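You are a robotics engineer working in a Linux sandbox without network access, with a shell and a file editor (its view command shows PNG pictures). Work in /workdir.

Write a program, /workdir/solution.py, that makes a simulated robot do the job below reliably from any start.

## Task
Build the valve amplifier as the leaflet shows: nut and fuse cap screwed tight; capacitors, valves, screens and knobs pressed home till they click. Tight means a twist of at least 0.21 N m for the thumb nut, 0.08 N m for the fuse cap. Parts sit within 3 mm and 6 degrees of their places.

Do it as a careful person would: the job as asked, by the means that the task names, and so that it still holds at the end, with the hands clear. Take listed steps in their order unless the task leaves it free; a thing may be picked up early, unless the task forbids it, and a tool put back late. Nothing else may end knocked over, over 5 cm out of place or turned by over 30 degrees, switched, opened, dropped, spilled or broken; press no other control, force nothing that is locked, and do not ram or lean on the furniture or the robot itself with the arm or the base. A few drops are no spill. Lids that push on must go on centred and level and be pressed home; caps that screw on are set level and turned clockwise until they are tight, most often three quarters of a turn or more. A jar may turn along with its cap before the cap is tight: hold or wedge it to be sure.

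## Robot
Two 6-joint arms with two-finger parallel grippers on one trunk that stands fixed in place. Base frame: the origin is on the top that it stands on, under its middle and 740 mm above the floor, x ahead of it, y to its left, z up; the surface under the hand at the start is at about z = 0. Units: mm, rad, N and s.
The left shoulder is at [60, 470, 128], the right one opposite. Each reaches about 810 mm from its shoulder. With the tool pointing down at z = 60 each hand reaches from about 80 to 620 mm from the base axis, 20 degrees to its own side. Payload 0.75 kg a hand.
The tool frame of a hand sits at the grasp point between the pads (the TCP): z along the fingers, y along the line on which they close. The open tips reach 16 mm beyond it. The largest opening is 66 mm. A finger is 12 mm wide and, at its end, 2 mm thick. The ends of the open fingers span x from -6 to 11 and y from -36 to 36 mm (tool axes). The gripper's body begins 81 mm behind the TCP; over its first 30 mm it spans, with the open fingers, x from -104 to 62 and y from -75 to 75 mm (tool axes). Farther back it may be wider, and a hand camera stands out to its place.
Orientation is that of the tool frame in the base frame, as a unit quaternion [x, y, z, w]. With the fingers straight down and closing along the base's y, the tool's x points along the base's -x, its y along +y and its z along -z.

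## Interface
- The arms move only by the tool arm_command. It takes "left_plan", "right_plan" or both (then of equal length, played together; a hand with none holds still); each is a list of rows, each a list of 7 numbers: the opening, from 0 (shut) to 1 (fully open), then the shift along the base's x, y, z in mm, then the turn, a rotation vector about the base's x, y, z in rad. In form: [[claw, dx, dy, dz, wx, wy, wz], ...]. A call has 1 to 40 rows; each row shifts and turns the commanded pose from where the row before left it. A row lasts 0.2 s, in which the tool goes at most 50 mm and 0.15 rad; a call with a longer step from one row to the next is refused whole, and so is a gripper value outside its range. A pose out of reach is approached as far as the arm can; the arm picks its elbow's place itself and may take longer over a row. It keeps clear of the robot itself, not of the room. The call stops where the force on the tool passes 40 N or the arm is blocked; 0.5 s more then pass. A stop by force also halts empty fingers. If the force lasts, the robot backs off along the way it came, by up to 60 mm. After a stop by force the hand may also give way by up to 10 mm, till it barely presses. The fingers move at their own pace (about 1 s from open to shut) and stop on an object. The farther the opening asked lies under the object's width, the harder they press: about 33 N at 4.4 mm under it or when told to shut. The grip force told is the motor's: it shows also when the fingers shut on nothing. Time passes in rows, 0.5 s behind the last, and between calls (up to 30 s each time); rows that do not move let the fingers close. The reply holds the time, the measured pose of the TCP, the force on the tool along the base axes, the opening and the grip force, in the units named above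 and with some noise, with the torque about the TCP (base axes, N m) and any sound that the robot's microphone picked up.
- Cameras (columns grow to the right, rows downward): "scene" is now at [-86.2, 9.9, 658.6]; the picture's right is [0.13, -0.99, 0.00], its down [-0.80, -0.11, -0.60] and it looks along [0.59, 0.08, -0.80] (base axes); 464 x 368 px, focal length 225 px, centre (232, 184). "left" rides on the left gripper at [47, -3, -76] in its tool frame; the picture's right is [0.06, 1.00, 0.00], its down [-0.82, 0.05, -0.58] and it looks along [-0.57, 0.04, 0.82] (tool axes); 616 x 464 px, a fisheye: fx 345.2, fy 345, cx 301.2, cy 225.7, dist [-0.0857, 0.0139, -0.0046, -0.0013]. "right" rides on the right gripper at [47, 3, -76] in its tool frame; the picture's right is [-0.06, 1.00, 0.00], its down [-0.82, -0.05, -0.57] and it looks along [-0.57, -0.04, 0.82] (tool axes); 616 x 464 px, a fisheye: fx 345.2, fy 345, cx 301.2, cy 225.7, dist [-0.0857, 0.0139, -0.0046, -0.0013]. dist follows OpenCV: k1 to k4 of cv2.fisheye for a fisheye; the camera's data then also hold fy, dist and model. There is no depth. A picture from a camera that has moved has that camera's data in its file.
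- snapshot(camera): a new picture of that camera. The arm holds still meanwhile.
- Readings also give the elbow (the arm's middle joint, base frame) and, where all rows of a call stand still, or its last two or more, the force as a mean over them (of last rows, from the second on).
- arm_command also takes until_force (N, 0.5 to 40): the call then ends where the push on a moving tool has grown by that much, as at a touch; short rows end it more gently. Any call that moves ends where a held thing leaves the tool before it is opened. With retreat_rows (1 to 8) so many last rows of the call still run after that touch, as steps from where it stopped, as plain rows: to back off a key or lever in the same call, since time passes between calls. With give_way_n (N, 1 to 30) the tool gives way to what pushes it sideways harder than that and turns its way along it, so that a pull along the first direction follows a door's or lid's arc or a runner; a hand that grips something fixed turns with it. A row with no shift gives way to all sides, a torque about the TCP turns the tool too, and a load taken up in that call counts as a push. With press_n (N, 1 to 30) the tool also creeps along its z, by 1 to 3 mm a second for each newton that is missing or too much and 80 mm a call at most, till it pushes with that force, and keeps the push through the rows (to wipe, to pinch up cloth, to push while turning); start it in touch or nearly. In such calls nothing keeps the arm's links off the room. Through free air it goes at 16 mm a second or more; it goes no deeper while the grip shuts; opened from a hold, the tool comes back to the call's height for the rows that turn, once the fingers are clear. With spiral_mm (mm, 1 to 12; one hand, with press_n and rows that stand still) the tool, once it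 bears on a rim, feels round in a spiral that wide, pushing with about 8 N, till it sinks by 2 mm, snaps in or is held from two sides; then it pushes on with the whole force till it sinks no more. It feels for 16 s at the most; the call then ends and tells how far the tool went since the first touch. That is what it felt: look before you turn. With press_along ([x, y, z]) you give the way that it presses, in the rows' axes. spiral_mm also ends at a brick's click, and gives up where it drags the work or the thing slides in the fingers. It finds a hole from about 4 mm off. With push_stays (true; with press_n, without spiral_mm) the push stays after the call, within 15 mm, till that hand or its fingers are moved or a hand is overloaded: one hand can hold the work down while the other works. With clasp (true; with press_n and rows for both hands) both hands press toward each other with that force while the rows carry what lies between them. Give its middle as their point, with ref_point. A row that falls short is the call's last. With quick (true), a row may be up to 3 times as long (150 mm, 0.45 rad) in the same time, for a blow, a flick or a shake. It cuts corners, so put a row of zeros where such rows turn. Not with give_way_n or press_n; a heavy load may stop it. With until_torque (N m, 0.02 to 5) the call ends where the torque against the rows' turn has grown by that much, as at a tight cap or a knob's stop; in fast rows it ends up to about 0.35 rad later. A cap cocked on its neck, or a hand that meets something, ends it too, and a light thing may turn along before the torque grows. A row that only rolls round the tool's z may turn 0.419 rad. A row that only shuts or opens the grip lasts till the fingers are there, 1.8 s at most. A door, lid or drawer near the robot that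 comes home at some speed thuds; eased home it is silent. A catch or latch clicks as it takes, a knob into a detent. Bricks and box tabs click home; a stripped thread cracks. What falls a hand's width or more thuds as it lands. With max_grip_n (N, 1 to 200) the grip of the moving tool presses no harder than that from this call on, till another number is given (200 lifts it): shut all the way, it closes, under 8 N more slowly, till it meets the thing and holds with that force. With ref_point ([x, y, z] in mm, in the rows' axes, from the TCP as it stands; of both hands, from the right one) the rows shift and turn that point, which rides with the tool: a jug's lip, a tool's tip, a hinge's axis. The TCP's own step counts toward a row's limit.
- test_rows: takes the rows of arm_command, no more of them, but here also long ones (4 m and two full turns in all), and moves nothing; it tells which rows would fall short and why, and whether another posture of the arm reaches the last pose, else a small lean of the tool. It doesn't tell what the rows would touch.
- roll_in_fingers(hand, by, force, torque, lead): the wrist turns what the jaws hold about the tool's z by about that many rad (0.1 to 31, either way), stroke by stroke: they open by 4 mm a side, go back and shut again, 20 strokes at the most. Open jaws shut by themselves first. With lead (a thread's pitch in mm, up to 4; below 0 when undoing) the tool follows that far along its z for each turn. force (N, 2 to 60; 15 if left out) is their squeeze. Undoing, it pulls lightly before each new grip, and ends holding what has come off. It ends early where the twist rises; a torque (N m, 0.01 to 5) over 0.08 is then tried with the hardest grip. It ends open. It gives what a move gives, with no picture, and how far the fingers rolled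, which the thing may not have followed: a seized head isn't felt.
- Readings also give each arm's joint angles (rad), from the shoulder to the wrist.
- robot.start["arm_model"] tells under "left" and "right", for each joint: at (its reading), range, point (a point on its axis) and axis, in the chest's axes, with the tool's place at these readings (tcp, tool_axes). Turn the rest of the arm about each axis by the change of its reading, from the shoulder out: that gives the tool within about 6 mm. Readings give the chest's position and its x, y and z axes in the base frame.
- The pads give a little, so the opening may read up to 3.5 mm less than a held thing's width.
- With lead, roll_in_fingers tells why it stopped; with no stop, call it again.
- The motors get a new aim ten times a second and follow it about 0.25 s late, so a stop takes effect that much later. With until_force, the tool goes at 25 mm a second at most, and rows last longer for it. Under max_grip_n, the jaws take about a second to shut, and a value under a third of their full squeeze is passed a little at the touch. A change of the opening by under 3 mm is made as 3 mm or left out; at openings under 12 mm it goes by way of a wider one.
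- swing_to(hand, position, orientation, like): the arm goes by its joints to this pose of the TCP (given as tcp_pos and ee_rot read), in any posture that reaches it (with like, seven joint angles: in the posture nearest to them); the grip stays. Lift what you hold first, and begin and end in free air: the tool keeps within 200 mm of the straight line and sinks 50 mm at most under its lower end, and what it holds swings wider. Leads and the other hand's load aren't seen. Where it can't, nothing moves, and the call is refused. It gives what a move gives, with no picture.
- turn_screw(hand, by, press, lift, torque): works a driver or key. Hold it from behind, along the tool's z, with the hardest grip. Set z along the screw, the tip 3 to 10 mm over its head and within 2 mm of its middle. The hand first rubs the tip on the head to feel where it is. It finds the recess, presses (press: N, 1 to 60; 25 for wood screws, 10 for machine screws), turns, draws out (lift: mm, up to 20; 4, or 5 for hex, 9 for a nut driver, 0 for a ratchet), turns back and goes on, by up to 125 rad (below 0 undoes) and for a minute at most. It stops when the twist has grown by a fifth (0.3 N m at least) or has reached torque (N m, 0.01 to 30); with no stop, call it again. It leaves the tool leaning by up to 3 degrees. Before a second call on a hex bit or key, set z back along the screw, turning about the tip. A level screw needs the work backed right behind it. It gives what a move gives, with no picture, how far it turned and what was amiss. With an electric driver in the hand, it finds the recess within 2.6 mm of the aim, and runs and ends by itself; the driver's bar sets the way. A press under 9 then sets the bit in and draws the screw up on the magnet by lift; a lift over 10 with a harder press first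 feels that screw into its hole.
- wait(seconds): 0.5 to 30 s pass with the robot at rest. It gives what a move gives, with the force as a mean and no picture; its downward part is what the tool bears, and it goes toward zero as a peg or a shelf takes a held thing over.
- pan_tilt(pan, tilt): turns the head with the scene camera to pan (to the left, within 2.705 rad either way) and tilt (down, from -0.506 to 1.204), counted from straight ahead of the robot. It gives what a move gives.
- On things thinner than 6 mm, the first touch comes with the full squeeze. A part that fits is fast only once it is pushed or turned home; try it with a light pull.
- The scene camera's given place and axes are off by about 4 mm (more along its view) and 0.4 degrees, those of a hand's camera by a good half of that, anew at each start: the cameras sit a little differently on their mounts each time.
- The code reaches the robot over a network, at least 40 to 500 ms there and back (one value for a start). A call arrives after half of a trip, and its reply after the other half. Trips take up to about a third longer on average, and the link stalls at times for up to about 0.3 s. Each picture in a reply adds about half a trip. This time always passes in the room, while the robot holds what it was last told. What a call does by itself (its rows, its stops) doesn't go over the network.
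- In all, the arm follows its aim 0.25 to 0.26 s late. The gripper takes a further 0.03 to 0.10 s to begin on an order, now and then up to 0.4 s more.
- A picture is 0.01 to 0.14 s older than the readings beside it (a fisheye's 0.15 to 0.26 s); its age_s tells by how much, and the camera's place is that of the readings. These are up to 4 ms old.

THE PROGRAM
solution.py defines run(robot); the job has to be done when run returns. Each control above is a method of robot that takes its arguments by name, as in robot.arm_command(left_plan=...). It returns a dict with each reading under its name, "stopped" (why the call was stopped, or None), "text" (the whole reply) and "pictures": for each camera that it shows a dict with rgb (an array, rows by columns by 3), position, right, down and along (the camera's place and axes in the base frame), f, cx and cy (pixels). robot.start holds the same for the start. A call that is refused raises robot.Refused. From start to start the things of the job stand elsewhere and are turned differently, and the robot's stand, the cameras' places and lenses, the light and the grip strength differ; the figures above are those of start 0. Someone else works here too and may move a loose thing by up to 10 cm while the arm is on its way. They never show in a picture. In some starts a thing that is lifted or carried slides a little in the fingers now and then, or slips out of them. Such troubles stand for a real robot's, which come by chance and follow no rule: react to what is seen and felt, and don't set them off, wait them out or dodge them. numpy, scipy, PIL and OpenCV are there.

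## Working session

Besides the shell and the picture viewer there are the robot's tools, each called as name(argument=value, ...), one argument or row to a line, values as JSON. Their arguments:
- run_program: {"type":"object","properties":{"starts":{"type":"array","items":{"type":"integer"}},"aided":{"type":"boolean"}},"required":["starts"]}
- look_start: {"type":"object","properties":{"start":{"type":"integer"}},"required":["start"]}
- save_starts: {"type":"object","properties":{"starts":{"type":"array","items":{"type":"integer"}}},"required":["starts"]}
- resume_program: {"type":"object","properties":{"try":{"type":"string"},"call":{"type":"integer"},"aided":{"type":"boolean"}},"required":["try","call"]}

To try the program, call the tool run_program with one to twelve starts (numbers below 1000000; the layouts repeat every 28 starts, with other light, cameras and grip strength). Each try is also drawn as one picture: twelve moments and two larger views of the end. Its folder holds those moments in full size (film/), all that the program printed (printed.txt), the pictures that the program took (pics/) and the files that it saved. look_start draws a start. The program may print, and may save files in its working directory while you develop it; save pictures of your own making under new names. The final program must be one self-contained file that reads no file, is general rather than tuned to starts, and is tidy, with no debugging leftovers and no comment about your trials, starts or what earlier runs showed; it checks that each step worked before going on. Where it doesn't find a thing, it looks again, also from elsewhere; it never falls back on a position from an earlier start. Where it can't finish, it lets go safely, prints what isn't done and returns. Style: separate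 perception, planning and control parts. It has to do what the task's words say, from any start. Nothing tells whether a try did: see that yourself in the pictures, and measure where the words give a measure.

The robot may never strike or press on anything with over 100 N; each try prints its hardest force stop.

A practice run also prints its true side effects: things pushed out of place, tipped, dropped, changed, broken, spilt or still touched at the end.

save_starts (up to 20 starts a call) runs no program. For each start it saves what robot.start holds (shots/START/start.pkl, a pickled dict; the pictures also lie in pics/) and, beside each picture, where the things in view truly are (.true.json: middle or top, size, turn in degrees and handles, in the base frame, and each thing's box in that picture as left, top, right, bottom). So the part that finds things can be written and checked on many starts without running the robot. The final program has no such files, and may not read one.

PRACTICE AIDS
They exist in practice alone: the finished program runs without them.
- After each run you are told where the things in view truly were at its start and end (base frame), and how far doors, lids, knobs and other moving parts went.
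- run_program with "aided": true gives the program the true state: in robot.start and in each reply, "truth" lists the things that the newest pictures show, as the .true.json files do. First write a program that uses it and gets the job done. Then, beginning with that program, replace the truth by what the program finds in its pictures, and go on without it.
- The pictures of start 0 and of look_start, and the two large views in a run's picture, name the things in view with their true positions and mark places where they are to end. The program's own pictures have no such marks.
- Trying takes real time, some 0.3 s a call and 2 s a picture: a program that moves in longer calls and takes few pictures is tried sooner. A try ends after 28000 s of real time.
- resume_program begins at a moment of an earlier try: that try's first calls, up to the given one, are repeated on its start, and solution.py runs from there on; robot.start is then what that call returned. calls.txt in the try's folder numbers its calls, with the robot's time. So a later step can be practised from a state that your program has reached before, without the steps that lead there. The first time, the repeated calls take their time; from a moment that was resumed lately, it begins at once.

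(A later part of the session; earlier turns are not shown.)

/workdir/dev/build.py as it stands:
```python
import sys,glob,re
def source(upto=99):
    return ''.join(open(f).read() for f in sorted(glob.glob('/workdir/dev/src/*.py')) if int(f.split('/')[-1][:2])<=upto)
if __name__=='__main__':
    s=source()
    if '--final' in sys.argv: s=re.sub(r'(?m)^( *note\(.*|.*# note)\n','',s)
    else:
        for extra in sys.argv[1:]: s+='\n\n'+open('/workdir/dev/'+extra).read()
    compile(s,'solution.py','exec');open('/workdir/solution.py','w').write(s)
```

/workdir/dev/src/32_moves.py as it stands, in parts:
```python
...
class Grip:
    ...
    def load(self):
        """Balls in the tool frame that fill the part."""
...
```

```bash
cd /workdir/dev && cat src/30_room.py src/32_moves.py
```

```text
# =====================================================================================================
# Planning: clearance, paths and views
# =====================================================================================================

FINGER_BALLS = np.array([(x, y, z, r) for xs, y, z, r in (
    ((-4.5, 7.5), 1.3, 14.5, 1.5), ((-3.5, 7.5), 2.6, 8.0, 2.6), ((-3.0, 7.5), 4.3, 0.0, 4.0), ((-5.0, 8.0), 6.8, -10.0, 6.0),
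    ((-7.0, 8.0), 10.5, -24.0, 8.5), ((-10.0, 9.0), 15.0, -40.0, 12.0), ((-15.0, 15.0), 18.0, -60.0, 15.0)) for x in xs])
BODY_BALLS = np.array([(x, y, -91.0, 19.0) for x in (-14, 9) for y in (-60, -30, 0, 30, 60)]
                      + [(50, 0, -83, 13), (33, 0, -86, 10), (-86, -10, -117, 26), (-86, 10, -117, 26), (-50, 0, -120, 22),
                         (-5, 0, -125, 35), (-5, 0, -170, 40), (0, 0, -205, 42)])
NO_BALLS = np.zeros((0, 4))


def hand_balls(gap, load=NO_BALLS):
    """Balls (centre, radius) in the tool frame that fill the hand and what it holds."""
    finger = FINGER_BALLS + [0, gap / 2, 0, 0]
    return np.r_[finger, finger * [1, -1, 1, 1], BODY_BALLS, load]


def corner_distance(sideways, lengthways):
    """The signed distance from a prism, given those from its outline and from its ends."""
    return np.sqrt(np.maximum(sideways, 0) ** 2 + np.maximum(lengthways, 0) ** 2) + np.minimum(np.maximum(sideways, lengthways), 0)


class Room:
    """What the arms have to keep clear of."""

    CELL = 5.0
    CORNER = np.array([-100.0, -900.0])
    CLUTTER_HEIGHT = 95.0
    ROBOT_POSTS = [(0, 0, 54, 50), (0, 0, 45, 105), (-8, 0, 28, 700), (60, 470, 105, 25), (60, -470, 105, 25),
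                   (60, 470, 98, 215), (60, -470, 98, 215)]

    def __init__(self, calibration, leaflet):
        self.calibration, self.leaflet = calibration, leaflet
        self.parts, self.filled = [], []
        steps = np.meshgrid(np.arange(180), np.arange(380), [0], indexing="ij")
        self.cells = np.stack(steps, -1)[:, :, 0] * self.CELL + np.r_[self.CORNER, 0]
        self.bare = np.zeros(self.cells.shape[:2], bool)
        self.to_clutter = np.full(self.bare.shape, -50.0, np.float32)

    def update_clutter(self):
        """Whatever place was neither seen bare nor is taken by a known thing may hold someone else's things."""
        self.bare |= self.from_known(self.cells + 8 * UP, self.cylinders()) < 14
        clutter = cv2.morphologyEx(np.uint8(~self.bare), cv2.MORPH_OPEN, np.ones((3, 3)))
        outside, inside = (cv2.distanceTransform(mask, cv2.DIST_L2, 5) for mask in (1 - clutter, clutter))
        self.to_clutter = (outside - inside) * np.float32(self.CELL)

    @property
    def seated(self):
        return [Part.at(seat.kind, seat.frame(self.calibration.chassis, seat.home)) for seat in self.filled]

    def loose(self, kind):
        return [part for part in self.parts if payload(part).kind is kind]

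    def cylinders(self, without=None):
        """Rows of middle, axis, radius and half height for the robot's posts, the chassis's fittings and the parts."""
        fittings = ([(*BOLT, 3, BOLT_TOP), (*FUSE_HOLDER, 7, HOLDER_TOP)] + [(*at, 3, SHAFT_TOP) for at in DIALS.values()]
                    + [(x, y, r + 1, RIM_TOP) for x, y, *_, r in (*VALVE_RINGS.values(), *CLIP_RINGS.values())])
        rows = [(x, y, top / 2, *UP, r, top / 2) for x, y, r, top in self.ROBOT_POSTS]
        rows += [(*carry(self.calibration.chassis, [x, y, top / 2]), *UP, r, top / 2) for x, y, r, top in fittings]
        rows += [row for part in (*self.parts, *self.seated) if part is not without for row in part.cylinders()]
        return np.array(rows)

    def from_furniture(self, points):
        """Distances from the chassis's box and the leaflet's wedge."""
        box = np.abs(carry(inverse(self.calibration.chassis), points)) - [*DECK_HALF, DECK]
        x, y, z = np.moveaxis(carry(inverse(self.leaflet), points), -1, 0)
        face = np.maximum(z * math.sin(LEAFLET_LEAN) - x * math.cos(LEAFLET_LEAN), z - LEAFLET_SIZE[1] * math.cos(LEAFLET_LEAN))
        return np.minimum(corner_distance(corner_distance(box[..., 0], box[..., 1]), box[..., 2]),
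                          corner_distance(np.abs(y) - LEAFLET_SIZE[0] / 2, face))

    def from_clutter(self, points):
        sideways = sample(self.to_clutter, ((points[..., :2] - self.CORNER) / self.CELL)[..., ::-1], -50)
        return corner_distance(sideways, points[..., 2] - self.CLUTTER_HEIGHT)

    def from_known(self, points, cylinders):
        if points.size > 30000:
            return np.concatenate([self.from_known(half, cylinders) for half in np.array_split(points.reshape(-1, 3), 2)]).reshape(points.shape[:-1])
        flat, cylinders = points.reshape(-1, 3).astype(np.float32), cylinders.astype(np.float32)
        middles, axes = cylinders[:, :3], cylinders[:, 3:6]
        along = flat @ axes.T - (middles * axes).sum(1)
        squared = (flat ** 2).sum(1)[:, None] - 2 * flat @ middles.T + (middles ** 2).sum(1) - along ** 2
        near = corner_distance(np.sqrt(np.maximum(squared, 0)) - cylinders[:, 6], np.abs(along) - cylinders[:, 7]).min(1)
        return np.minimum(near, self.from_furniture(flat)).reshape(points.shape[:-1])

    def distances(self, points, cylinders):
        """How far points lie from the nearest thing that stands on the table."""
        return np.minimum(self.from_known(points, cylinders), self.from_clutter(points))

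    def clearances(self, tools, balls, cylinders):
        """For each tool pose and each ball, its clearance from things and its height over the table."""
        centres = balls[:, :3] @ np.swapaxes(tools[..., :3, :3], -1, -2) + tools[..., None, :3, 3]
        return self.distances(centres, cylinders) - balls[:, 3], centres[..., 2] - balls[:, 3]

    def least_clearance(self, tools, balls, cylinders):
        return np.minimum(*self.clearances(tools, balls, cylinders)).min(-1)

    def in_work_area(self, points):
        """Which points lie over the part of the table where this job's things can be."""
        free = [np.hypot(points[..., 0] - x, points[..., 1] - y) > radius for x, y, radius, _ in self.ROBOT_POSTS]
        return (np.all(free, 0) & (np.abs(points[..., 0] - 360) < 360) & (self.from_furniture(points) > 0)
                & (np.abs(carry(inverse(self.leaflet), points)[..., 1]) < 570))

    def hidden(self, eye, points):
        """Which points the chassis or the leaflet hide from an eye."""
        steps = (eye - points)[..., None, :] * np.array([0.03, 0.07, 0.12, 0.2, 0.3, 0.45, 0.6, 0.8])[:, None]
        return (self.from_furniture(points[..., None, :] + steps) < 0).any(-1)


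def travel_time(start, end):
    """Roughly how many seconds a move between two postures takes."""
    change = np.abs(end - start)
    return np.maximum(2.0 * change[..., :3].max(-1), 1.4 * change[..., 3:].max(-1))


def transit(room, arm, start, end, balls, margin):
    """Postures that lead from one to another, with the arm raised no more than needed to keep clear on the way."""
    share = np.linspace(0, 1, 5 + int(6 * travel_time(start, end)))
    cylinders, best = room.cylinders(), None
    for lift, ramp in [(0.0, 1)] + [(lift, ramp) for lift in (0.08, 0.16, 0.25, 0.35, 0.5, 0.7) for ramp in (0.3, 0.1)]:
        hump = np.sin(np.clip(np.minimum(share, 1 - share) / ramp, 0, 1) * math.pi / 2)
        progress = np.clip(1.2 * share - 0.1, 0, 1) if ramp == 0.1 else share
        path = start + progress[:, None] * (end - start) + hump[:, None] * lift * np.array([0, -1, 0.3, 0, 0.4, 0])
        path = np.clip(path, np.minimum(arm.LOW + 0.1, np.minimum(start, end)), np.maximum(arm.HIGH - 0.1, np.maximum(start, end)))
        tools = np.array([arm.forward(q) for q in path])
        clear = room.least_clearance(tools, balls, cylinders)
        from_ends = [np.linalg.norm(tools[:, :3, 3] - tools[i, :3, 3], axis=1) for i in (0, -1)]
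        wanted = np.minimum(margin, np.minimum(clear[0] + 0.2 * from_ends[0], clear[-1] + 0.2 * from_ends[1]) - 2)
        lack = (wanted - clear).max()
        if best is None or lack < best[0] - 1:
            best = lack, path
        if lack <= 0:
            break
    return best[1][1:]


class ViewPlanner:
    """Picks the hand-camera views that tell most about the arms' errors or about the unseen table."""

    def __init__(self, room, side, template):
        self.room, self.side, self.template = room, side, template
        arm, mount = room.calibration.arms[side], room.calibration.mount(side)
        random = np.random.default_rng(0)
        tools = np.array([pose(rotation(heading(towards) * lean) @ hand_turn(out * arm.sign + math.pi + spin),
                               arm.shoulder * [1, 1, 0] + heading(out * arm.sign) * far + UP * height)
                          for out, far, height, spin, towards, lean in random.uniform(
                              [-1.55, 170, 160, -2.2, 0, 0], [0.5, 640, 250, 2.2, 2 * math.pi, 0.85], (3500, 6))])
        x, y, z = carry(inverse(room.leaflet), tools[:, :3, 3]).T
        self.tools = tools[(arm.ease(tools) > 0) & (np.abs(y) < 560) & (x < z * math.tan(LEAFLET_LEAN) - 110)]
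        self.postures, self.cameras = arm.solve(self.tools), self.tools @ mount
        self.unused = np.ones(len(self.tools), bool)
        self.refresh()

    def refresh(self, load=NO_BALLS):
        self.clear = self.room.least_clearance(self.tools, hand_balls(MAX_GAP, load), self.room.cylinders())

    def sight(self, points, farthest):
        """Which views see which points from near and steeply enough."""
        rows = []
        for cameras in np.array_split(self.cameras, 20):
            rays = points - cameras[:, None, :3, 3]
            distance = np.linalg.norm(rays, axis=-1)
            free = sample(self.template.margin, self.template.pixels(rays @ cameras[:, :3, :3]), 1) == 0
            rows.append(free & (distance < farthest) & (rays[..., 2] < -0.55 * distance))
        return np.concatenate(rows)

    def choose(self, gains, now, least_clear):
        value = np.where(self.unused & (self.clear > least_clear), gains / (4 + travel_time(now, self.postures)), -1)
        index = value.argmax()
        self.unused[index] = False
        return index if value[index] > 0 else None

    def for_calibration(self, now):
        model = self.room.calibration
        rings = MARKS.points[MARKS.kinds != MARKS.BORDER][::12]
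        share = self.sight(carry(model.chassis, np.r_[rings, MARKS.points[MARKS.owners == "edge"][::5]]), 520).mean(1)
        if sum(sighting[0] == self.side for sighting in model.sightings) < 2:
            return self.choose(share ** 4 * (share > 0.2), now, 55)
        gains = np.zeros(len(share))
        for i in np.flatnonzero(share > min(0.4, 0.6 * share.max())):
            gains[i] = model.worth(self.side, self.postures[i]) ** 2
        return self.choose(gains, now, 35)

    def for_table(self, cover, now):
        gains = cover.sum(1)
        return self.choose(gains * (gains >= 6), now, 35)

    def coverage(self, points):
        """Which views show which points of the table well."""
        sight = self.sight(points, 400)
        views, spots = np.nonzero(sight & (self.room.from_furniture(points) < 90))
        sight[views, spots] = ~self.room.hidden(self.cameras[views, :3, 3], points[spots])
        return sight


def lookouts_around_origin():
    """Tool poses, leaning every way, whose camera has the origin in free view between or behind the open fingers."""
    leans = [np.zeros(3)] + [heading(k * math.pi / 4) * lean for lean in (0.3, 0.55) for k in range(8)]
    turns = [rotation(lean) @ hand_turn(k * math.pi / 12) for lean in leans for k in range(24)]
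    return np.array([pose(turn, -turn @ spot) for turn in turns for spot in ((-15, 0, 95), (-45, 0, 90), (-75, 0, 75), (-20, 0, 140))])


LOOKOUTS = lookouts_around_origin()


def lookout(room, side, part, stance, tried):
    """A tool pose near the stance for a close look at a part, from another side than the tried eyes; None if there is none.

    A lying capacitor or screen has to show an end, which tells its way round; any other part is looked at from above.
    """
    arm, tools = room.calibration.arms[side], shifted(LOOKOUTS, part.middle)
    tools = tools[arm.ease(tools) > 0]
    if not len(tools):
        return None
    eyes = (tools @ room.calibration.mount(side))[:, :3, 3]
    sights = unit(eyes - part.middle)
    costs = travel_time(arm.solve(stance), arm.solve(tools)) + 0.03 * np.maximum(np.linalg.norm(eyes - part.middle, axis=1) - 200, 0)
    if part.state == LYING and part.kind in TUBES:
        facing = np.abs(sights @ part.axis)
        costs += 20 * np.maximum(0.64 - facing, 0) + 10 * np.maximum(0.7 - sights[:, 2], 0)
    else:
        costs += 15 * np.maximum(0.9 - sights[:, 2], 0)
    for eye in tried:
        costs += 15 * np.maximum(0.5 - np.linalg.norm(sights - unit(eye - part.middle), axis=1), 0)
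    best = np.argsort(costs)[:400]
    clear = room.least_clearance(tools[best], hand_balls(MAX_GAP), room.cylinders())
    ends = part.foot + np.array([[0], [part.kind.height]]) * part.axis
    rays = ends[:, None] + (eyes[best, None, None] - ends[:, None]) * np.linspace(0.08, 0.7, 9)[:, None]
    in_view = room.from_known(rays, room.cylinders(without=part)).min((1, 2))
    costs = np.where(clear > 12, costs[best] + 0.3 * np.maximum(28 - clear, 0) + 0.4 * np.clip(6 - in_view, 0, 12), np.inf)
    return tools[best[costs.argmin()]] if np.isfinite(costs.min()) else None


# =====================================================================================================
# Planning: grips, and the way of a part to its seat
# =====================================================================================================

# For each kind: the width that the fingers meet, the height of their tips in a grip from above, and that of a slanted grip.
HOLDS = {TRANSFORMER: (58, 6, 15), DISC: (21.6, 4.8, 8), NUT: (28, 3.5, 7), FUSE: (6.3, 20, 25), FUSE_CAP: (22, 9, 15),
         CAPACITOR: (30, 20, 28), SCREEN: (29, 25, 31), GREEN_VALVE: (20, 19, 30), RED_VALVE: (26, 29, 38),
         BLACK_VALVE: (31, 40, 47), RED_KNOB: (23, 7, 11), BLUE_KNOB: (23, 7, 11), YELLOW_KNOB: (23, 7, 11)}
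UPRIGHT_SLANTS, RAISING_SLANTS = (0, 10, -10, 20, -20, 28, -28), (36, 43, 50, -48, -55, -61)
RELAYING_SLANTS = (75, -75, 90, -90, 105, -105, 128, -128, 142, -142)
SPINS = np.array([pose(rotation(UP * angle)) for angle in np.arange(48) * math.pi / 24])


class Grip:
    """How a part sits in the fingers: they close across its axis, and slant by so many degrees from it."""

    def __init__(self, kind, slant):
        self.kind, self.slant = kind, slant
        self.width, tips, height = HOLDS[kind]
        turn = hand_turn(0, math.radians(slant))
        place = -turn @ (PAD * [kind not in (NUT, FUSE_CAP), 1, 1])
        corners = place + TIP * turn[:, 2] + TIP_EDGES[:, None] * turn[:, 0]
        if slant in UPRIGHT_SLANTS:
            place[2] += tips - corners[:, 2].min()
        else:
            beyond = max((np.sign(slant) * corners[:, 0]).max() - kind.radius + 2.5, 0)
            place += [-np.sign(slant) * beyond, 0, height]
        self.tool = pose(turn, place)

    @property
    def load(self):
        """Balls in the tool frame that fill the part."""
        kind = self.kind
        heights = np.linspace(0.3 * min(kind.radius, kind.height), kind.height - 0.3 * min(kind.radius, kind.height), 4)
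        if kind.height > 1.5 * kind.radius:
            centres, radius = heights[:, None] * UP, kind.radius
        else:
            radius = kind.height / 2 + 1
            centres = (kind.radius - radius + 2) * SPINS[::6, :3, 0] + UP * kind.height / 2
        return np.c_[carry(inverse(self.tool), centres), np.full(len(centres), radius)]


def lowest_tip(tool):
    """The height of the lowest corner of the fingertips."""
    return tool[2, 3] + TIP * tool[2, 2] + (TIP_EDGES * tool[2, 0]).min()


def payload(part):
    """What the fingers take of a find."""
    return Part(FUSE, part.foot + UP * FUSE_IN_STAND, UP) if part.kind is FUSE_STAND else part


def aligned(tool, held, foot, axis):
    """The pose near that of the tool which puts the part held in it on this foot and axis."""
    frame = tool @ held
    return nudged(frame, np.r_[foot - frame[:3, 3], turn_between(frame[:3, 2], axis)]) @ inverse(held)


def free_roll(room, arm, tool):
    """The angles of the last joint between which the hand can roll from this pose: back first, then forth."""
    angles = np.arange(-60, 61) * 0.1
    tools = tool @ np.array([pose(rotation(UP * angle)) for angle in angles])
    spin = arm.solve(tool)[5] - arm.sign * angles
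    free = (room.least_clearance(tools, BODY_BALLS, room.cylinders()) > 10) & (np.abs(spin) < 2.75)
    return spin[60 - np.argmin(np.r_[free[59::-1], False])], spin[60 + np.argmin(np.r_[free[61:], False])]


@dataclass
class Stance:
    """Where a hand stands to take or leave a part, and how far it opens there."""

    tool: np.ndarray
    opening: float


@dataclass
class Move:
    """One carry of a part, to its seat or to a stop on the table."""

    side: str
    grip: Grip
    take: Stance
    leave: Stance
    stop: Part
    cost: float


class MovePlanner:
    """Finds the safest chain of carries from where a part is to its seat, with stops on the table to change the grip or the hand."""

    HOVER, STOP_COST = 50.0, 14.0

    def __init__(self, room, part, seat, shunned, favoured=None):
        """Grips (side, slant) that have failed are shunned, and the hand that has just looked at the part is favoured."""
        self.room, self.seat, self.shunned, self.favoured = room, seat, shunned, favoured
        self.part = payload(part)
        self.cylinders = room.cylinders(without=part)

    def finger_costs(self, tools, grip):
        """For each tool pose, the cost and size of the opening that best keeps the fingers off the neighbours."""
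        openings, costs = np.minimum(grip.width + np.array([16, 10, 6]), MAX_GAP), []
        for opening, extra in zip(openings, (0, 1, 3)):
            things, table = self.room.clearances(tools, hand_balls(opening)[:2 * len(FINGER_BALLS)], self.cylinders)
            near = things.min(-1)
            costs.append(np.where((near > -3) & (table.min(-1) > 1), extra + 0.5 * np.maximum(4 - near, 0) ** 2, np.inf))
        return np.min(costs, 0), openings[np.argmin(costs, 0)]

    def view_costs(self, tools):
        """Costs for the hand's camera looking out over the chassis's edge and not across its deck."""
        seen = carry(inverse(self.room.calibration.chassis), tools[:, :3, 3] - 90 * tools[:, :3, 0])
        return np.clip((np.abs(seen[:, :2]) - DECK_HALF).max(1) / 12, 0, 4)

    def rate(self, arm, grip, frames, rise, in_the_open=False, at_seat=False):
        """For each frame of the part, the cost of the best stance, its tool pose and its opening."""
        tools = frames[:, None] @ SPINS[::4 if in_the_open else 1] @ grip.tool
        roll = np.abs(tools[..., 2, 1])
        usable = (tools[..., 2, 2] < (-0.55 if grip.slant > 0 else -0.45)) & (roll < (0.01 if in_the_open else 0.51))
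        ease = np.full(usable.shape, -1.0)
        ease[usable] = np.minimum(arm.ease(tools[usable]), arm.ease(shifted(tools[usable], UP * rise)) + 0.05)
        usable = ease > 0
        costs, openings = np.full(usable.shape, np.inf), np.full(usable.shape, min(grip.width + 24, MAX_GAP), float)
        if usable.any():
            q, chosen = arm.solve(tools[usable]), tools[usable]
            things, table = self.room.clearances(chosen, BODY_BALLS, self.cylinders)
            body = np.minimum(things.min(-1), table.min(-1))
            costs[usable] = (np.where(body > 7, 0.04 * np.maximum(22 - body, 0) ** 2, np.inf) + 25 * np.maximum(0.25 - ease[usable], 0)
                             + 40 * roll[usable] ** 2 + 5 * roll[usable] + np.abs(q) @ [0, 0, 0, 0.5, 0, 0.4] + 4 * np.maximum(0.8 - q[:, 4], 0))
            if not in_the_open:
                extra, openings[usable] = self.finger_costs(chosen, grip)
                costs[usable] += extra + at_seat * self.view_costs(chosen)
        best = np.arange(len(frames)), costs.argmin(1)
        return costs[best], tools[best], openings[best]

    def stops(self, count, lying):
        """Poses of the part at free places of the table that lie near its way."""
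        spots = self.room.cells[::8, ::8].reshape(-1, 3)
        spots = spots[self.room.in_work_area(spots)]
        kind = self.part.kind
        free = self.room.distances(spots + UP * 10, self.cylinders) - (kind.height / 2 if lying else kind.radius)
        target = self.seat.frame(self.room.calibration.chassis, 0)[:3, 3]
        detour = np.linalg.norm(spots - self.part.middle, axis=1) + np.linalg.norm(spots - target, axis=1)
        order = np.argsort(detour + 6 * np.maximum(60 - free, 0))
        order = order[free[order] > 22][:count]
        extras = 0.004 * detour[order] + 0.1 * np.maximum(50 - free[order], 0)
        if not lying:
            return [Part(kind, spot, UP) for spot in spots[order]], extras
        axes = SPINS[::6, :3, 0]
        return ([Part(kind, spot + UP * kind.radius - axis * kind.height / 2, axis) for spot in spots[order] for axis in axes],
                np.repeat(extras, len(axes)))

    def search(self, slants, stops, extras):
        """The first carry of the cheapest chain over these stops, or None."""
        start, end = self.part.frame, self.seat.frame(self.room.calibration.chassis, self.seat.home)
        between = np.array([stop.frame for stop in stops]).reshape(-1, 4, 4)
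        holds, rated = [(side, Grip(self.part.kind, slant)) for side in SIDES for slant in slants], []
        for side, grip in holds:
            arm = self.room.calibration.arms[side]
            here = self.rate(arm, grip, start[None], self.HOVER)
            there = self.rate(arm, grip, end[None], self.seat.clear - self.seat.home + 15, at_seat=True)
            here[0][0] += 12 * self.shunned.count((side, grip.slant)) + 4 * (self.favoured not in (side, None))
            there[0][0] += 0.004 * grip.slant ** 2 + 0.25 * abs(grip.slant)
            if grip.slant not in ((0,) if self.seat.way == SCREW else UPRIGHT_SLANTS):
                there[0][0] = np.inf
            rated.append([np.concatenate(v) for v in zip(here, there, self.rate(arm, grip, between, self.HOVER, True))])
        costs = np.array([cost for cost, _, _ in rated])
        to_go = np.r_[np.inf, 0.0, np.full(len(stops), np.inf)]
        for _ in range(3):
            onward = (costs + to_go).min(1)
            to_go[2:] = (costs[:, 2:] + onward[:, None]).min(0) + self.STOP_COST + extras
        totals = costs[:, :1] + costs + to_go
        hold, node = np.unravel_index(totals.argmin(), totals.shape)
        if not np.isfinite(totals[hold, node]):
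            return None
        take, leave = (Stance(rated[hold][1][i], rated[hold][2][i]) for i in (0, node))
        return Move(*holds[hold], take, leave, stops[node - 2] if node > 1 else None, totals[hold, node])

    def plan(self):
        """The next carry, or None if no hand gets at the part."""
        best = self.search(UPRIGHT_SLANTS, [], np.zeros(0))
        if (best is None or best.cost > 1.5 * self.STOP_COST) and self.part.kind is not FUSE:
            best = self.search(UPRIGHT_SLANTS + RAISING_SLANTS, *self.stops(90, False))
        if best is None or best.cost > 5.5 * self.STOP_COST:
            (standing, a), (lying, b) = self.stops(40, False), self.stops(25, True)
            wider = self.search(UPRIGHT_SLANTS + RAISING_SLANTS + RELAYING_SLANTS, standing + lying, np.r_[a, b])
            best = min(filter(None, (best, wider)), key=lambda move: move.cost, default=None)
        return best
```

```bash
cd /workdir/dev && cat src/50_scout.py src/27_edges.py; cat nv.sh; cat t40.py; cat dbg.py
```

```text
# =====================================================================================================
# Control: looking around
# =====================================================================================================

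class Scout:
    """Takes the cameras around: calibrates the arms, maps the table and keeps track of the parts."""

    NEAR, EVERYWHERE = 150, 2000

    def __init__(self, rig):
        self.rig, self.model = rig, rig.calibration
        self.room, self.spots, self.views = None, None, {}

    def find_furniture(self):
        for pan in (None, 0.0, 0.35, -0.35):
            if pan is not None:
                self.rig.call("pan_tilt", pan=pan, tilt=1.0)
            picture = self.rig.overview()
            chassis = find_chassis(picture)
            if chassis is not None:
                self.model.new_chassis_place(chassis)
                room = self.room = self.rig.room = Room(self.model, find_leaflet(picture, chassis))
                spots = room.cells[::4, ::4].reshape(-1, 3) + UP * 10
                self.spots = spots[room.in_work_area(spots) & (np.abs(spots[:, 0] - 350) < 320) & (room.from_furniture(spots) > 12)]
                return
        raise Trouble("the chassis is not to be seen")

    def set_up_camera(self, hand):
        picture = Picture(self.rig.robot.start["pictures"][hand.side])
        picture.block_fingers(picture.place @ inverse(self.model.mounts[hand.side]), MAX_GAP)
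        wood = self.spots[~self.room.hidden(picture.eye, self.spots) & (self.room.from_furniture(self.spots) > 25)]
        hand.balance = white_balance(picture, wood)
        self.views[hand.side] = ViewPlanner(self.room, hand.side, picture)

    def view(self, hand, index):
        """A picture from one of the planned views, or from as far towards it as the arm gets."""
        try:
            hand.travel(self.views[hand.side].postures[index], rest=3)
        except Trouble:
            hand.send(hand.still(3))
        return hand.look()

    def sight_chassis(self, picture, rough):
        """Adds what the picture tells of the chassis to the calibration; tells whether it was made out."""
        side, joints, _ = picture.taken
        camera = inverse(self.model.chassis) @ picture.place
        if rough:
            camera = search_chassis(picture, camera)
        camera, information, share = track_chassis(picture, camera, picture.blocked, [], np.array([10] * 3 + [0.1] * 3))
        if share > 0.6:
            self.model.add(side, joints, camera, information)
        return share > 0.6

    def survey_with(self, hand, unseen):
        """Calibrates one arm on the chassis, then looks at the unseen spots of its side. Returns the pictures."""
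        side, views = hand.side, self.views[hand.side]
        cover, pictures, sighted = views.coverage(self.spots), [], 0
        while sighted < 6:
            index = views.for_calibration(hand.posture)
            if index is None or len(pictures) > 14:
                raise Trouble(f"the {side} hand's camera does not make out the chassis")
            pictures.append(self.view(hand, index))
            sighted += self.sight_chassis(pictures[-1], sighted < 3)
            unseen &= ~cover[index] | (sighted < 3)
        own = (self.spots[:, 1] > self.model.chassis[1, 3] - 40) | (side == "right")
        for _ in range(10):
            index = views.for_table(cover[:, unseen & own], hand.posture)
            if index is None:
                break
            pictures.append(self.view(hand, index))
            self.sight_chassis(pictures[-1], False)
            unseen &= ~cover[index]
        hand.park()
        self.model.mounts[side] = camera_seat(pictures, self.model.mounts[side])
        for _ in range(3):
            self.model.refit()
        return pictures

    def survey(self):
        for hand in self.rig.hands.values():
            hand.move(hand.parking)
        self.find_furniture()
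        unseen, pictures = np.ones(len(self.spots), bool), []
        for hand in self.rig.hands.values():
            self.set_up_camera(hand)
            pictures += self.survey_with(hand, unseen)
        for picture in pictures:
            self.rig.place(picture)
        self.book(take_stock(pictures, self.room, KIT), pictures)

    def book(self, parts, pictures):
        self.room.parts += parts
        for picture in pictures:
            self.room.bare |= bare_cells(picture, self.room.cells)
        self.room.update_clutter()

    def search(self, kind, near, radius):
        """Takes new pictures of the table around a place and books a part of this kind that they show, however it lies."""
        spots = self.spots[np.linalg.norm((self.spots - near)[:, :2], axis=1) < radius]
        unseen, pictures = np.ones(len(spots), bool), []
        for side in sorted(SIDES, key=lambda side: np.linalg.norm(self.model.arms[side].shoulder - near)):
            hand, views = self.rig.hands[side], self.views[side]
            hand.claw = 1.0
            views.refresh()
            cover = views.coverage(spots)
            for _ in range(10):
                index = views.for_table(cover[:, unseen], hand.posture)
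                if index is None:
                    break
                pictures.append(self.view(self.rig.use(side), index))
                unseen &= ~cover[index]
        if kind is FUSE and not self.room.loose(EMPTY_STAND):
            kind = FUSE_STAND
        found = take_stock(pictures, self.room, {kind: 1}, self.room.parts, any_state=kind is not FUSE_STAND)
        note('search', kind.name, radius, [(f.middle, f.state, round(f.fit, 2)) for f in found])
        self.book(found, pictures)

    def inspect(self, part, move):
        """Looks at a part from close by, if need be from several sides, and books it as it is seen."""
        hand, eyes, found = self.rig.use(move.side), [], False
        hand.claw = 1.0
        while len(eyes) < 2 + found:
            tool = lookout(self.room, hand.side, part, move.take.tool, eyes)
            if tool is None:
                raise Trouble(f"the {hand.side} hand gets no view of the {part.kind.name}")
            hand.travel(hand.arm.solve(tool), rest=3)
            picture = hand.look()
            eyes.append(picture.eye)
            seen = seen_close(picture, part)
            note('look', part.kind.name, seen.state, 'fit', float(seen.fit), 'view', seen.view, 'way', float(part.way_round), float(seen.way_round), 'moved', seen.middle - part.middle, 'turn', math.degrees(math.acos(np.clip(seen.axis @ part.axis, -1, 1))))
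            if seen.fit > 0.17:
                self.room.parts[self.room.parts.index(part)] = seen
                part, found = seen, True
                if part.state != LYING or part.way_round > 0.35:
                    break
        if not found:
            self.room.parts.remove(part)
            self.search(payload(part).kind, part.middle, self.NEAR)
            raise Trouble(f"the {part.kind.name} is not where it was")
        return part

    def chassis_seen(self, picture, held, doubt):
        """The chassis frame as a hand's camera sees it past the part in the fingers, or None.

        The chassis may have slid on the table by about so many mm.
        """
        side, joints, _ = picture.taken
        guess = inverse(self.model.chassis) @ picture.place
        blocked = picture.behind([row for part in (*self.room.parts, *self.room.seated, held) for row in part.cylinders()])
        for slid in (False, True):
            camera, information, share = track_chassis(picture, slide_chassis(picture, guess, doubt) if slid else guess, blocked,
                                                       ["BOLT"] * bool(self.room.filled), np.array([2.0] * 3 + [0.008] * 3))
            note('track', float(share), 'shift', (picture.place @ inverse(camera) @ inverse(self.model.chassis) @ np.r_[held.foot, 1])[:3] - held.foot)
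            if share > 0.6:
                self.model.new_chassis_place(picture.place @ inverse(camera))
                self.model.add(side, joints, camera, information)
                self.rig.place(picture)
                return picture.place @ inverse(camera)
        return None

    def find_chassis_again(self, hand, kind, held):
        """Looks for the chassis from further off, with a part held in the fingers."""
        views = self.views[hand.side]
        views.refresh(hand.load)
        for doubt in (16, 45, 45):
            index = views.for_calibration(hand.posture)
            if index is not None:
                picture = self.view(hand, index)
                if self.chassis_seen(picture, Part.at(kind, hand.tool @ held), doubt) is not None:
                    return
        raise Trouble("the chassis is not where it was")


# =====================================================================================================
# Perception: a part's exact pose, from its edges in a close picture
# =====================================================================================================

@lru_cache(maxsize=2)
def edge_field(picture, blur):
    """At each pixel, the doubled angle of the edge there as a vector that is the longer the sharper the edge is."""
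    image = cv2.GaussianBlur(np.log(picture.rgb + np.float32(12)), (0, 0), blur)
    dx, dy = (cv2.Sobel(image, -1, *order, scale=blur / 8) for order in ((1, 0), (0, 1)))
    doubled = np.dstack([(dy * dy - dx * dx).sum(-1), -2 * (dx * dy).sum(-1)])
    return doubled / (np.linalg.norm(doubled, axis=-1, keepdims=True) + 0.001) ** 0.75


def outline(kind, eye):
    """Points on the edges that an eye sees of a part, and the edges' directions, all in the part's frame."""
    points, along = [], []
    for height, radius in kind.rims:
        angles = np.linspace(0, 2 * math.pi, 16 + int(2 * radius), endpoint=False)
        ring = np.c_[np.cos(angles), np.sin(angles), 0 * angles]
        points.append(radius * ring + UP * height)
        along.append(np.cross(UP, ring))
    for low, high, radius in kind.walls:
        heights = np.arange(low + 1, high, 2.5)[:, None]
        for side in (-1, 1) * int(np.hypot(*eye[:2]) > 1.5 * radius):
            points.append(radius * heading(math.atan2(eye[1], eye[0]) + side * math.acos(radius / np.hypot(*eye[:2]))) + UP * heights)
            along.append(UP + 0 * heights)
    if kind.upright:
        centre = UP * (kind.height - kind.radius)
        sight, share = unit(eye - centre), kind.radius / np.linalg.norm(eye - centre)
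        ring = np.array([heading(angle) for angle in np.arange(48) * math.pi / 24]) @ [*square_to(sight), sight]
        dome = kind.radius * (share * sight + math.sqrt(1 - share ** 2) * ring)
        points.append(centre + dome[dome[:, 2] > 0])
        along.append(np.cross(sight, ring)[dome[:, 2] > 0])
    points, along = np.concatenate(points), np.concatenate(along)
    rays = points + unit(eye - points) * np.arange(1, 60, 1.0)[:, None, None]
    radii, heights = np.hypot(rays[..., 0], rays[..., 1]), rays[..., 2]
    hidden = np.any([(radii < radius - 0.3) & (low + 0.2 < heights) & (heights < high - 0.2) for low, high, radius in kind.walls], (0, 1))
    return points[~hidden], along[~hidden]


def fit_edges(picture, kind, frame, motions, pivot):
    """Moves a part's frame till its edges lie on those of the picture; returns it with how sharp they are there.

    The rows of motions are the usual shifts and turns about the pivot; much larger ones need clear evidence.
    """
    def moved(guesses):
        steps = guesses @ motions
        turns = Rotation.from_rotvec(steps[:, 3:]).as_matrix()
        return turns @ frame[:3, :3], pivot + steps[:, :3] + turns @ (frame[:3, 3] - pivot)

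    reach = np.abs(motions[:, :3]).sum(1) + np.abs(motions[:, 3:]).sum(1) * kind.height / 2
    pixel = np.linalg.norm(pivot - picture.eye) / picture.focal[0]
    best, random = np.zeros(len(motions)), np.random.default_rng(0)
    for blur, spread in ((2.0, np.linspace(0, 5, 2000)[:, None]), (1.0, np.ones((200, 1)) * np.minimum(2 * pixel / reach, 1))):
        here = pose(*(value[0] for value in moved(best[None])))
        points, along = outline(kind, carry(inverse(here), picture.eye))
        pixels = picture.project(carry(here, points))
        x, y = unit(picture.project(carry(here, points + 0.1 * along)) - pixels).T
        doubled, edges = np.c_[x * x - y * y, 2 * x * y], edge_field(picture, blur)

        def responses(guesses):
            rots, feet = moved(guesses)
            return (sample(edges, picture.project(points @ np.swapaxes(rots, 1, 2) + feet[:, None])) * doubled).sum(-1)

        best, _ = climb(lambda guesses: responses(guesses).mean(1) - 0.035 * np.log1p((guesses ** 2).sum(1) / 3),
                        best + random.normal(size=(len(spread), len(best))) * spread, np.minimum(blur * pixel / reach, 1.5), 4, 150)
    return pose(*(value[0] for value in moved(best[None]))), float(np.clip(responses(best[None]) / 0.25, -1, 1).mean())


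def fit_held(picture, tool, kind, held):
    """Where a part truly sits in the fingers, which may have let it slide or swing a little."""
    motions = np.diag([0.7, 0.2, 1.2, 0, 0.008, 0])[[0, 1, 2, 4]] @ np.kron(np.eye(2), tool[:3, :3].T)
    frame, sharpness = fit_edges(picture, kind, tool @ held, motions, carry(tool, PAD))
    note('in hand', sharpness, step_between(held, inverse(tool) @ frame) * [1, 1, 1, 57.3, 57.3, 57.3])
    return inverse(tool) @ frame
#!/bin/bash
# nv.sh RUN [from-step-regex] [to-step-regex]
f=/workdir/runs/$1/notes.txt
awk -v a="$2" -v b="$3" 'BEGIN{on=(a=="")} {if($0 ~ "===== " && a!="" && $0 ~ ("===== " a)) on=1; if(b!="" && $0 ~ ("===== " b)) on=0; if(on) print}' $f | grep -v -E "settled|\] gap |\] at None|changed by as much|torque grew" | sed -E 's/ +/ /g; s/\[ /[/g; s/ \]/]/g' | cut -c1-150
import re,sys,glob
for run in sys.argv[1:]:
    print('####',run)
    line=''
    for l in open(f'/workdir/runs/{run}/notes.txt'):
        m=re.match(r'\[(\d+) (\d+)s\] (.*)',l.strip())
        if not m: continue
        n,t,s=m.groups();s=re.sub(r'\s+',' ',s).replace('[ ','[').replace(' ]',']').strip()
        vec=[[float(x) for x in v.split()] for v in re.findall(r'\[([-0-9. e+]+)\]',s)]
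        if s.startswith('====='):
            if line: print(line)
            line=f'{s[6:]}@{n}:'
        elif s.startswith('plan'): line+=' |'+s.split()[1][0]+s.split()[2]
        elif s.startswith('look'):
            f=float(s.split('fit ')[1].split()[0])
            if f<0.3: line+=' L%.2f'%f
        elif s.startswith('track'):
            if float(s.split()[1])<0.7: line+=' tr'+s.split()[1]
        elif s.startswith('in hand'):
            if max(map(abs,vec[0]))>2.5: line+=' H(%.0f,%.0f,%.0f°)'%(vec[0][0],vec[0][2],vec[0][4])
        elif s.startswith('peck'): line+=' p%.1f'%vec[0][2]
        elif s.startswith('seen'): line+='>%.1f'%vec[0][2]
        elif s.startswith('SPIRAL'): line+=' SPI'
        elif s.startswith('ON TOP'): line+=' TOP'
        elif s.startswith('down'): line+=' d%.1f/%.0f'%(vec[0][2],vec[1][2])
        elif s.startswith('push'): line+=' %s:%.1f/%.0f'%(s.split()[1],vec[0][2],vec[1][2])
        elif 'heard' in s: line+=' <'+s.split('heard: ')[1].split()[0].upper()+'>'
        elif s.startswith('TROUBLE'): line+=' T(%s %s)'%(n,s[8:60])
        elif s.startswith('GIVEN'): line+=' GIVENUP'
        elif s.startswith('TIGHT'): line+=' '+s
        elif s.startswith('search'): line+=' search'+('0' if s.endswith('[]') else '')
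        elif s.startswith('TRAVEL'): line+=' TS'
        elif 'passed its limit' in s: line+=' FS'
        elif 'left the' in s: line+=' SLIP'
    print(line)
import pickle, time, traceback, random, resource
LOG=[];_call=Rig.call;_look=Hand.look;_build=Builder.build;STATE={};RIG=[]
QUIET=('_tcp_pos','_ee_rot','_ft_force','_moment','_finger_gap','_grasp_force','_joint angles','_elbow','chest ','head pan','joints allow','mean force','stops so far')
def VARIANT(name,options):
    v=random.SystemRandom().choice(options);note('variant',name,v);return v
def save():
    rig=RIG[0];room=rig.room
    pickle.dump(dict(log=LOG,cal=rig.calibration.__dict__|{'arms':None},leaflet=room.leaflet if room else None,bare=room.bare if room else None),open('log.pkl','wb'))
def note(*a,**k):
    STATE.update(k)
    if a[0]=='=====': STATE['step']=a[1];save()
    if a[0]=='picture':
        if a[1]: LOG[-1]['tag']=a[1]+' '+STATE.get('step','')
        return
    if a[0] in('look','track'): LOG[-1]['tag']=a[0]+' '+STATE.get('step','')
    t=[e['o']['t'] for e in LOG[-5:] if 't' in e['o']]
    open('notes.txt','a').write('[%d %.0fs] '%(len(LOG),t[-1] if t else 0)+' '.join(str(x) if not isinstance(x,float) else '%.2f'%x for x in a).replace('array','')+'\n')
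    if a[0] in('GIVEN UP','CRASH'): print(*a)
def call(self,control,**a):
    r=_call(self,control,**a)
    if r.get('t',0)>3600: raise RuntimeError('too long')
    a={k:np.array(v,np.float32) if 'plan' in k else v for k,v in a.items()}
    extra=' | '.join(l for l in r['text'].split('\n') if l.strip() and not any(k in l for k in QUIET) and not l.startswith('t:') and not l.startswith('truth'))
    LOG.append(dict(kind=control,args=a,o={k:v for k,v in r.items() if k not in('pictures','text','truth') and 'chest' not in k and 'elbow' not in k},tool={h:x.tool for h,x in self.hands.items()},text=extra if control!='snapshot' else '',tag='',chassis=self.calibration.chassis if self.calibration.chassis_places else None,state=dict(STATE)))
    if control!='snapshot' and (extra or r['stopped']): note('   ',(extra or r['stopped'])[:150])
    if control=='snapshot':
        LOG[-1]['data']={k:v for k,v in r['pictures'][a['camera']].items() if k!='rgb'}
        if 'truth' in r: LOG[-1]['truth']=[(t['name'],t['centre'],t.get('tilt'),t.get('foot_top_z')) for t in r['truth']]
        if self.room: LOG[-1].update(parts=[(p.kind.name,p.foot,p.axis) for p in self.room.parts],filled=[s.name for s in self.room.filled])
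    return r
def look(self):
    p=_look(self);LOG[-1].update(place=p.place,side=self.side,gap=self.gap,joints=self.joints,mount=self.model.mount(self.side),balance=self.balance);return p
def build(self):
    RIG.append(self.rig)
    try: _build(self)
    except Exception: print(traceback.format_exc());note('CRASH')
    note('END','cpu',time.process_time(),'MB',resource.getrusage(resource.RUSAGE_SELF).ru_maxrss//1024);save()
Rig.call=call;Hand.look=look;Builder.build=build
np.set_printoptions(precision=1,suppress=True,linewidth=170)
```

```bash
cd /workdir/dev && python3 t40.py 019_start308 019_start310 019_start317 019_start319 019_start316 | grep -E "####|C1|C2|screen|GAIN|TONE|LEVEL|V2|V3"
```

```text
#### 019_start308
C1@315: |r36 |l0 p-0.8 p0.0 p-1.0 T(362 the left hand does not get where it is to be) |l-10 p-7.3 d1.5/11 8:1.5/12 14:1.3/17 <SNAP> 20:0.5/19
C2@398: |l43 |l-10 p-6.9 d2.0/6 8:2.0/1 14:1.8/11 20:1.3/18 TOP d2.8/2 14:1.9/18 20:1.9/26 26:1.9/28 FS 31:2.3/3 FS 36:2.7/4 T(447 the capacitor does not click home) GIVENUP
#### 019_start310
C1@336: |r-48 |l0 p-0.5 p-6.8 d2.1/12 8:1.9/16 <SNAP> 14:0.8/14
C2@381: |r-61 |r0 p-3.8>-3.9 d2.3/6 8:1.8/10 14:1.3/12 <SNAP> 20:0.4/21
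V2@423: |l128 |l43 |l0 H(-4,5,-0°) p-4.4>-5.6 d-2.0/3 8:-3.0/13 14:-3.2/18 <SNAP> 20:-4.4/25
V3@481: |r-61 |r0 p-3.5>-2.9 d6.3/-2 8:4.9/0 14:-1.7/11 20:-1.8/23 <SNAP> 26:-3.1/31
screen V2@566: |l-61 |l0 p-5.1>-5.7 d1.2/6 8:0.8/9 14:0.8/18 TOP d1.1/10 14:0.9/17 20:0.9/24 26:0.7/30 FS 31:1.0/2 FS 36:1.5/2 T(622 the valve screen does not click home) GIVENUP
#### 019_start317
C1@365: |r-61 |l-10 p-6.6 d1.9/15 8:1.9/12 14:1.8/15 <SNAP> 20:0.6/19
C2@407: |r-105 |l43 |l0 p-5.9 d1.4/8 8:-0.9/6 <SNAP> 14:-1.9/17
V2@460: |r-48 |r0 H(-0,3,-0°) p-5.7 d-0.9/3 8:-2.7/4 14:-2.9/19 <SNAP> 20:-4.1/23
V3@500: |l-90 |l-55 |l0 p-5.8 d0.9/9 8:0.9/12 14:0.8/17 20:0.7/22 <SNAP> 26:-0.1/27
screen V2@592: |r-61 |r0 p-8.6 d0.3/0 8:0.1/8 14:0.1/21 TOP d1.5/7 14:1.5/21 20:1.4/28 26:1.4/25 FS 31:1.5/3 36:1.2/31 FS T(643 the valve screen does not click home) GIVENUP
#### 019_start319
C1@311: |r-55 |l0 H(-1,9,-0°) p-6.8 d2.0/12 8:2.0/15 <SNAP> 14:0.9/18
C2@351: |r-55 |r-10 p-6.7 d1.7/6 8:1.6/8 14:1.2/18 <SNAP> 20:-0.3/22
V2@395: |l105 |l43 |l0 H(-2,5,0°) p-5.3>-5.6 d0.2/3 8:-2.3/6 14:-2.5/17 20:-2.6/23 <SNAP> 26:-3.6/28
V3@448: |l-105 |l-48 |l0 H(0,4,0°) p-2.6>-3.5 d3.5/7 8:-1.9/2 14:-2.3/17 <SNAP> 20:-3.2/25
screen V2@540: |l105 |l43 |l0 p-6.4 d2.2/15 8:2.2/16 14:1.6/19 TOP d2.8/13 <SNAP> 14:1.5/17
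screen V3@605: |l43 |l0 p-7.3 d1.5/14 8:1.6/14 14:1.4/20 TOP d1.8/13 14:1.8/18 20:1.7/24 26:1.7/31 31:1.8/38 FS 36:1.7/1 T(655 the valve screen does not click home) GIVENUP
#### 019_start316
C1@301: |r-61 |l0 p-6.3 d1.7/11 8:1.7/8 14:1.6/15 <SNAP> 20:1.0/20
C2@340: |r-55 |l-10 p-7.1 d1.9/8 8:1.9/12 14:1.7/18 <SNAP> 20:0.2/24
V2@381: |l128 |l43 |l0 p-7.5 d-2.0/5 8:-2.1/12 14:-2.2/20 <SNAP> 20:-3.1/26
V3@430: |r-55 |l0 H(-1,4,0°) p-3.9>-4.4 d-0.7/2 8:-2.0/5 14:-2.4/16 20:-2.8/22 <SNAP> 26:-3.5/28
screen V2@510: |r-61 |l0 p-5.2>-5.4 d1.9/11 8:1.8/11 14:1.8/19 TOP d2.4/14 14:1.8/16 <SNAP> 20:1.2/27
screen V3@564: |l-48 |l0 p-5.6 d2.7/9 8:2.5/13 14:1.7/18 TOP d2.9/15 <SNAP> 14:1.8/18
screen V4@610: |r-105 |r-61 |l0 p-6.8>-6.8 d2.1/11 8:1.9/12 <SNAP> 14:0.8/21
GAIN@817: |r-20 p-1.0 p-9.3 d-0.6/4 8:-0.7/9 14:-0.7/13 20:-4.5/16 TOP d1.6/6 14:0.5/13 20:-0.2/20 26:-0.5/25 FS 31:-0.3/5 <SNAP> 36:-18.6/23 SLIP T(860 the part has slipped out of the fingers) GIVENUP
```

```bash
cd /workdir/dev && sh nv.sh 019_start308 C2 V2 | tail -40; echo; sh nv.sh 019_start310 "screen V2" "screen V3" | tail -32
```

```text
[398 826s] ===== C2
[400 832s] look capacitor lying fit 0.76 view 1.00 way 0.64 2.64 moved [-2.3 1.2 0.] turn 2.36
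[400 832s] plan left 43 21.08 16.00 [145.8 88.7 15.] [0.5 0.8 0.] -> (([180., 180., 23.]), 'standing')
[404 841s] at False [-0.2 -0.2 -0.3] [0.3 -0.8 2.8]
[405 843s] taken [-16.1 0.2 30.3] [38.9 0.4 -42.]
[409 853s] touch z off -0.95 [-0.4 2.1 -0.2]
[413 860s] look capacitor standing fit 0.91 view 1.00 way 1.00 0.00 moved [0.1 0.4 0.] turn 0.00
[413 860s] plan left -10 3.48 16.00 [179.1 182.4 23.] [0. 0. 1.] -> None
[417 868s] at False [0.5 0.5 -0.6] [0.4 -1.3 3.5]
[418 870s] taken [8.1 0.9 36.9] [-10.1 0.3 -56.4]
[422 877s] in hand 0.98 [0.9 0.3 0.6 -0. 0.1 -0.]
[422 877s] track 0.93 shift [-0.4 0.7 -0.6]
[426 885s] peck [-0.4 0. -6.9] [-0.2 -0.2] [8.2 -11.2 4.2] 28.60
[427 886s] down [-0.2 0.2 2.] [4.3 -5. 5.9] 28.60
[428 889s] push 8 [-0.1 0.3 2.] [-3.8 5. 0.8] 28.60
[429 891s] push 14 [-0.5 1.3 1.8] [4.4 -6. 10.6] 28.60
[430 893s] push 20 [-1.1 2.1 1.3] [6.4 -9.1 18.2] 28.60
[433 898s] ON TOP
[440 909s] down [1.3 -0.7 2.8] [-4.4 4.6 2.2] 15.50
[441 912s] push 14 [0.2 3.2 1.9] [2.8 -3.5 17.7] 15.50
[442 914s] push 20 [-0.1 3.9 1.9] [4.4 -5.3 26.1] 15.50
[443 916s] push 26 [-0.5 4.3 1.9] [0.2 0.8 27.8] 15.50
[444 917s] stopped in row 4 (left hand): the force on the tool passed its limit at 40 N (the readings are from after the stop); the commanded pose is 
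[444 917s] push 31 [-0.5 4.2 2.3] [1.4 -1.7 2.9] 15.50
[445 920s] stopped in row 13 (left hand): the force on the tool passed its limit at 40 N (the readings are from after the stop); the commanded pose is
[445 920s] push 36 [-1.9 5.6 2.7] [3. -4.5 3.6] 15.50
[447 924s] TROUBLE the capacitor does not click home
[450 927s] GIVEN UP the capacitor does not click home
[451 930s] END cpu 100.42 MB 269

[568 1105s] plan left -61 19.13 16.00 [103.2 24.3 14.5] [0.8 0.6 0.] -> (([100., 100., 26.]), 'standing')
[573 1119s] at False [1.2 -1. -0.] [0.9 -1.9 4.]
[574 1120s] taken [29.7 -1.7 24.] [-50.1 -0. -27.7]
[578 1130s] touch z off 4.56 [1.3 -1.6 0.1]
[579 1132s] touch z off 4.61 [1.3 0.5 1.3]
[580 1133s] touch z off 4.49 [-0.5 -1.6 0.4]
[584 1140s] look valve screen standing fit 0.80 view 1.00 way 1.00 0.00 moved [4.1 7.6 0.] turn 0.00
[584 1140s] plan left 0 0.01 16.00 [101. 106.2 26.] [0. 0. 1.] -> None
[588 1148s] at False [0.7 0.1 -1.2] [-0.4 -2.5 3.]
[589 1149s] taken [2.3 0.7 41.2] [0.2 -0.1 -57.3]
[593 1155s] in hand 0.86 [-1.3 -0.2 -0.9 0. -0.3 0.]
[593 1155s] track 0.96 shift [3.3 -0.8 -2.6]
[595 1160s] over [-1.7 -2.1 8.8] [1.2 -1.5 3.6]
[601 1169s] peck [1.5 0.1 -5.1] [-0.1 -0.1] [0.2 -0.8 2.7] 27.40
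[602 1169s] in hand 0.98 [1. -0.1 -0.2 -0. 2.1 0.]
[602 1169s] track 0.81 shift [1.2 -0.2 -1.7]
[602 1169s] seen [0.2 -0.5 -5.7]
[603 1171s] down [1.7 0. 1.2] [2.7 -4.5 5.5] 27.40
[604 1173s] push 8 [-0. -0.5 0.8] [-1.1 0.9 8.9] 27.40
[605 1175s] push 14 [-0. -0.6 0.8] [5.1 -7.7 18.3] 27.40
[608 1179s] ON TOP
[615 1190s] down [0.6 -0.3 1.1] [0.6 -0.7 10.1] 14.30
[616 1192s] push 14 [0.3 0.3 0.9] [3.9 -5.3 16.7] 14.30
[617 1194s] push 20 [0.3 0.5 0.9] [3.4 -6.2 23.6] 14.30
[618 1196s] push 26 [0.3 0.4 0.7] [3.4 -6.5 29.8] 14.30
[619 1197s] stopped in row 5 (left hand): the force on the tool passed its limit at 40 N (the readings are from after the stop); the commanded pose is
[619 1197s] push 31 [0.5 0.7 1.] [-0.1 0.2 1.9] 14.30
[620 1200s] stopped in row 11 (left hand): the force on the tool passed its limit at 40 N (the readings are from after the stop); the commanded pose i
[620 1200s] push 36 [0.6 1.7 1.5] [-0.8 1.2 1.9] 14.30
[622 1203s] TROUBLE the valve screen does not click home
[625 1206s] GIVEN UP the valve screen does not click home
[626 1208s] END cpu 119.36 MB 269
```

```bash
cd /workdir/dev && cat lib.py | head -80; ls /workdir/runs/019_start308; python3 - <<'E'
import pickle
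L=pickle.load(open('/workdir/runs/019_start308/log.pkl','rb'))['log']
for i,e in enumerate(L):
    if 'truth' in e and i>420:
        print(i,e['tag'],[t for t in e['truth'] if 'capac' in t[0] or 'chassis' in t[0] or 'clip' in t[0] or 'C' in t[0]])
E
```

```text
import build,pickle,json,time,sys
exec(compile(build.source(),'lib_src','exec'))
def note(*a,**k): pass
_Picture=Picture
def Picture(data,place=None,balance=1.0):
    p=_Picture(data,balance)
    if place is not None: p.place=place
    return p
from tools import sheet,load,snaps
np.set_printoptions(precision=2,suppress=True,linewidth=170)
def truth(s):
    seen={}
    for c in ['scene','left','right']:
        for t in json.load(open(f'/workdir/shots/{s%28}/pics/000_{c}.true.json'))['things']: seen[(t['name'],tuple(t['centre']))]=t
    return list(seen.values())
def given(d):
    u,_,vt=np.linalg.svd(np.array([d['right'],d['down'],d['along']]).T);return pose(u@vt,d['position'])
def session(run):
    D=load(run);C=Calibration();C.__dict__.update({k:v for k,v in D['cal'].items() if k!='arms'})
    room=Room(C,D['leaflet']);pics=[]
    for i,e in enumerate(D['log']):
        if 'joints' in e:
            T=C.tool(e['side'],e['joints']);P=Picture(e['data'],T@C.mount(e['side']),e.get('balance',1.0));P.block_fingers(T,e['gap']);P.taken=e['side'],e['joints'],e['gap'];P.tag=e['tag'];P.index=i+1;P.tool=T;pics.append(P)
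    return D,C,room,pics
RUNS=['008_start0','008_start12','008_start25']+['009_start%d'%s for s in (1,15,22,9,18,23,27,2,19,7)]
NAMES={'ring transformer':TRANSFORMER,'clamp disc':DISC,'fuse':FUSE_STAND,'thumb nut':NUT,'blue capacitor':CAPACITOR,'red rectifier valve':RED_VALVE,'large black valve':BLACK_VALVE,'small green valve':GREEN_VALVE,'valve screen':SCREEN,'red knob':RED_KNOB,'blue knob':BLUE_KNOB,'yellow knob':YELLOW_KNOB,'fuse cap':FUSE_CAP}
def true_parts(s): return [(NAMES[t['name']],np.array(t['centre'],float)) for t in truth(s) if t['name'] in NAMES]
calls.txt
film
film.png
log.pkl
notes.txt
pics
printed.txt
solution.py
421 track C2 [('amplifier chassis', [348.0, 50.0, 46.0], 0, [0.0, 92.0]), ('blue capacitor', [410.0, 7.0, 79.0], 2, [55.0, 102.0]), ('blue capacitor', [410.0, 70.0, 63.0], 0, [40.0, 86.0])]
447 trouble C2 [('amplifier chassis', [348.0, 50.0, 46.0], 0, [0.0, 92.0]), ('blue capacitor', [410.0, 5.0, 64.0], 0, [41.0, 87.0]), ('blue capacitor', [410.0, 70.0, 63.0], 0, [40.0, 86.0])]
```

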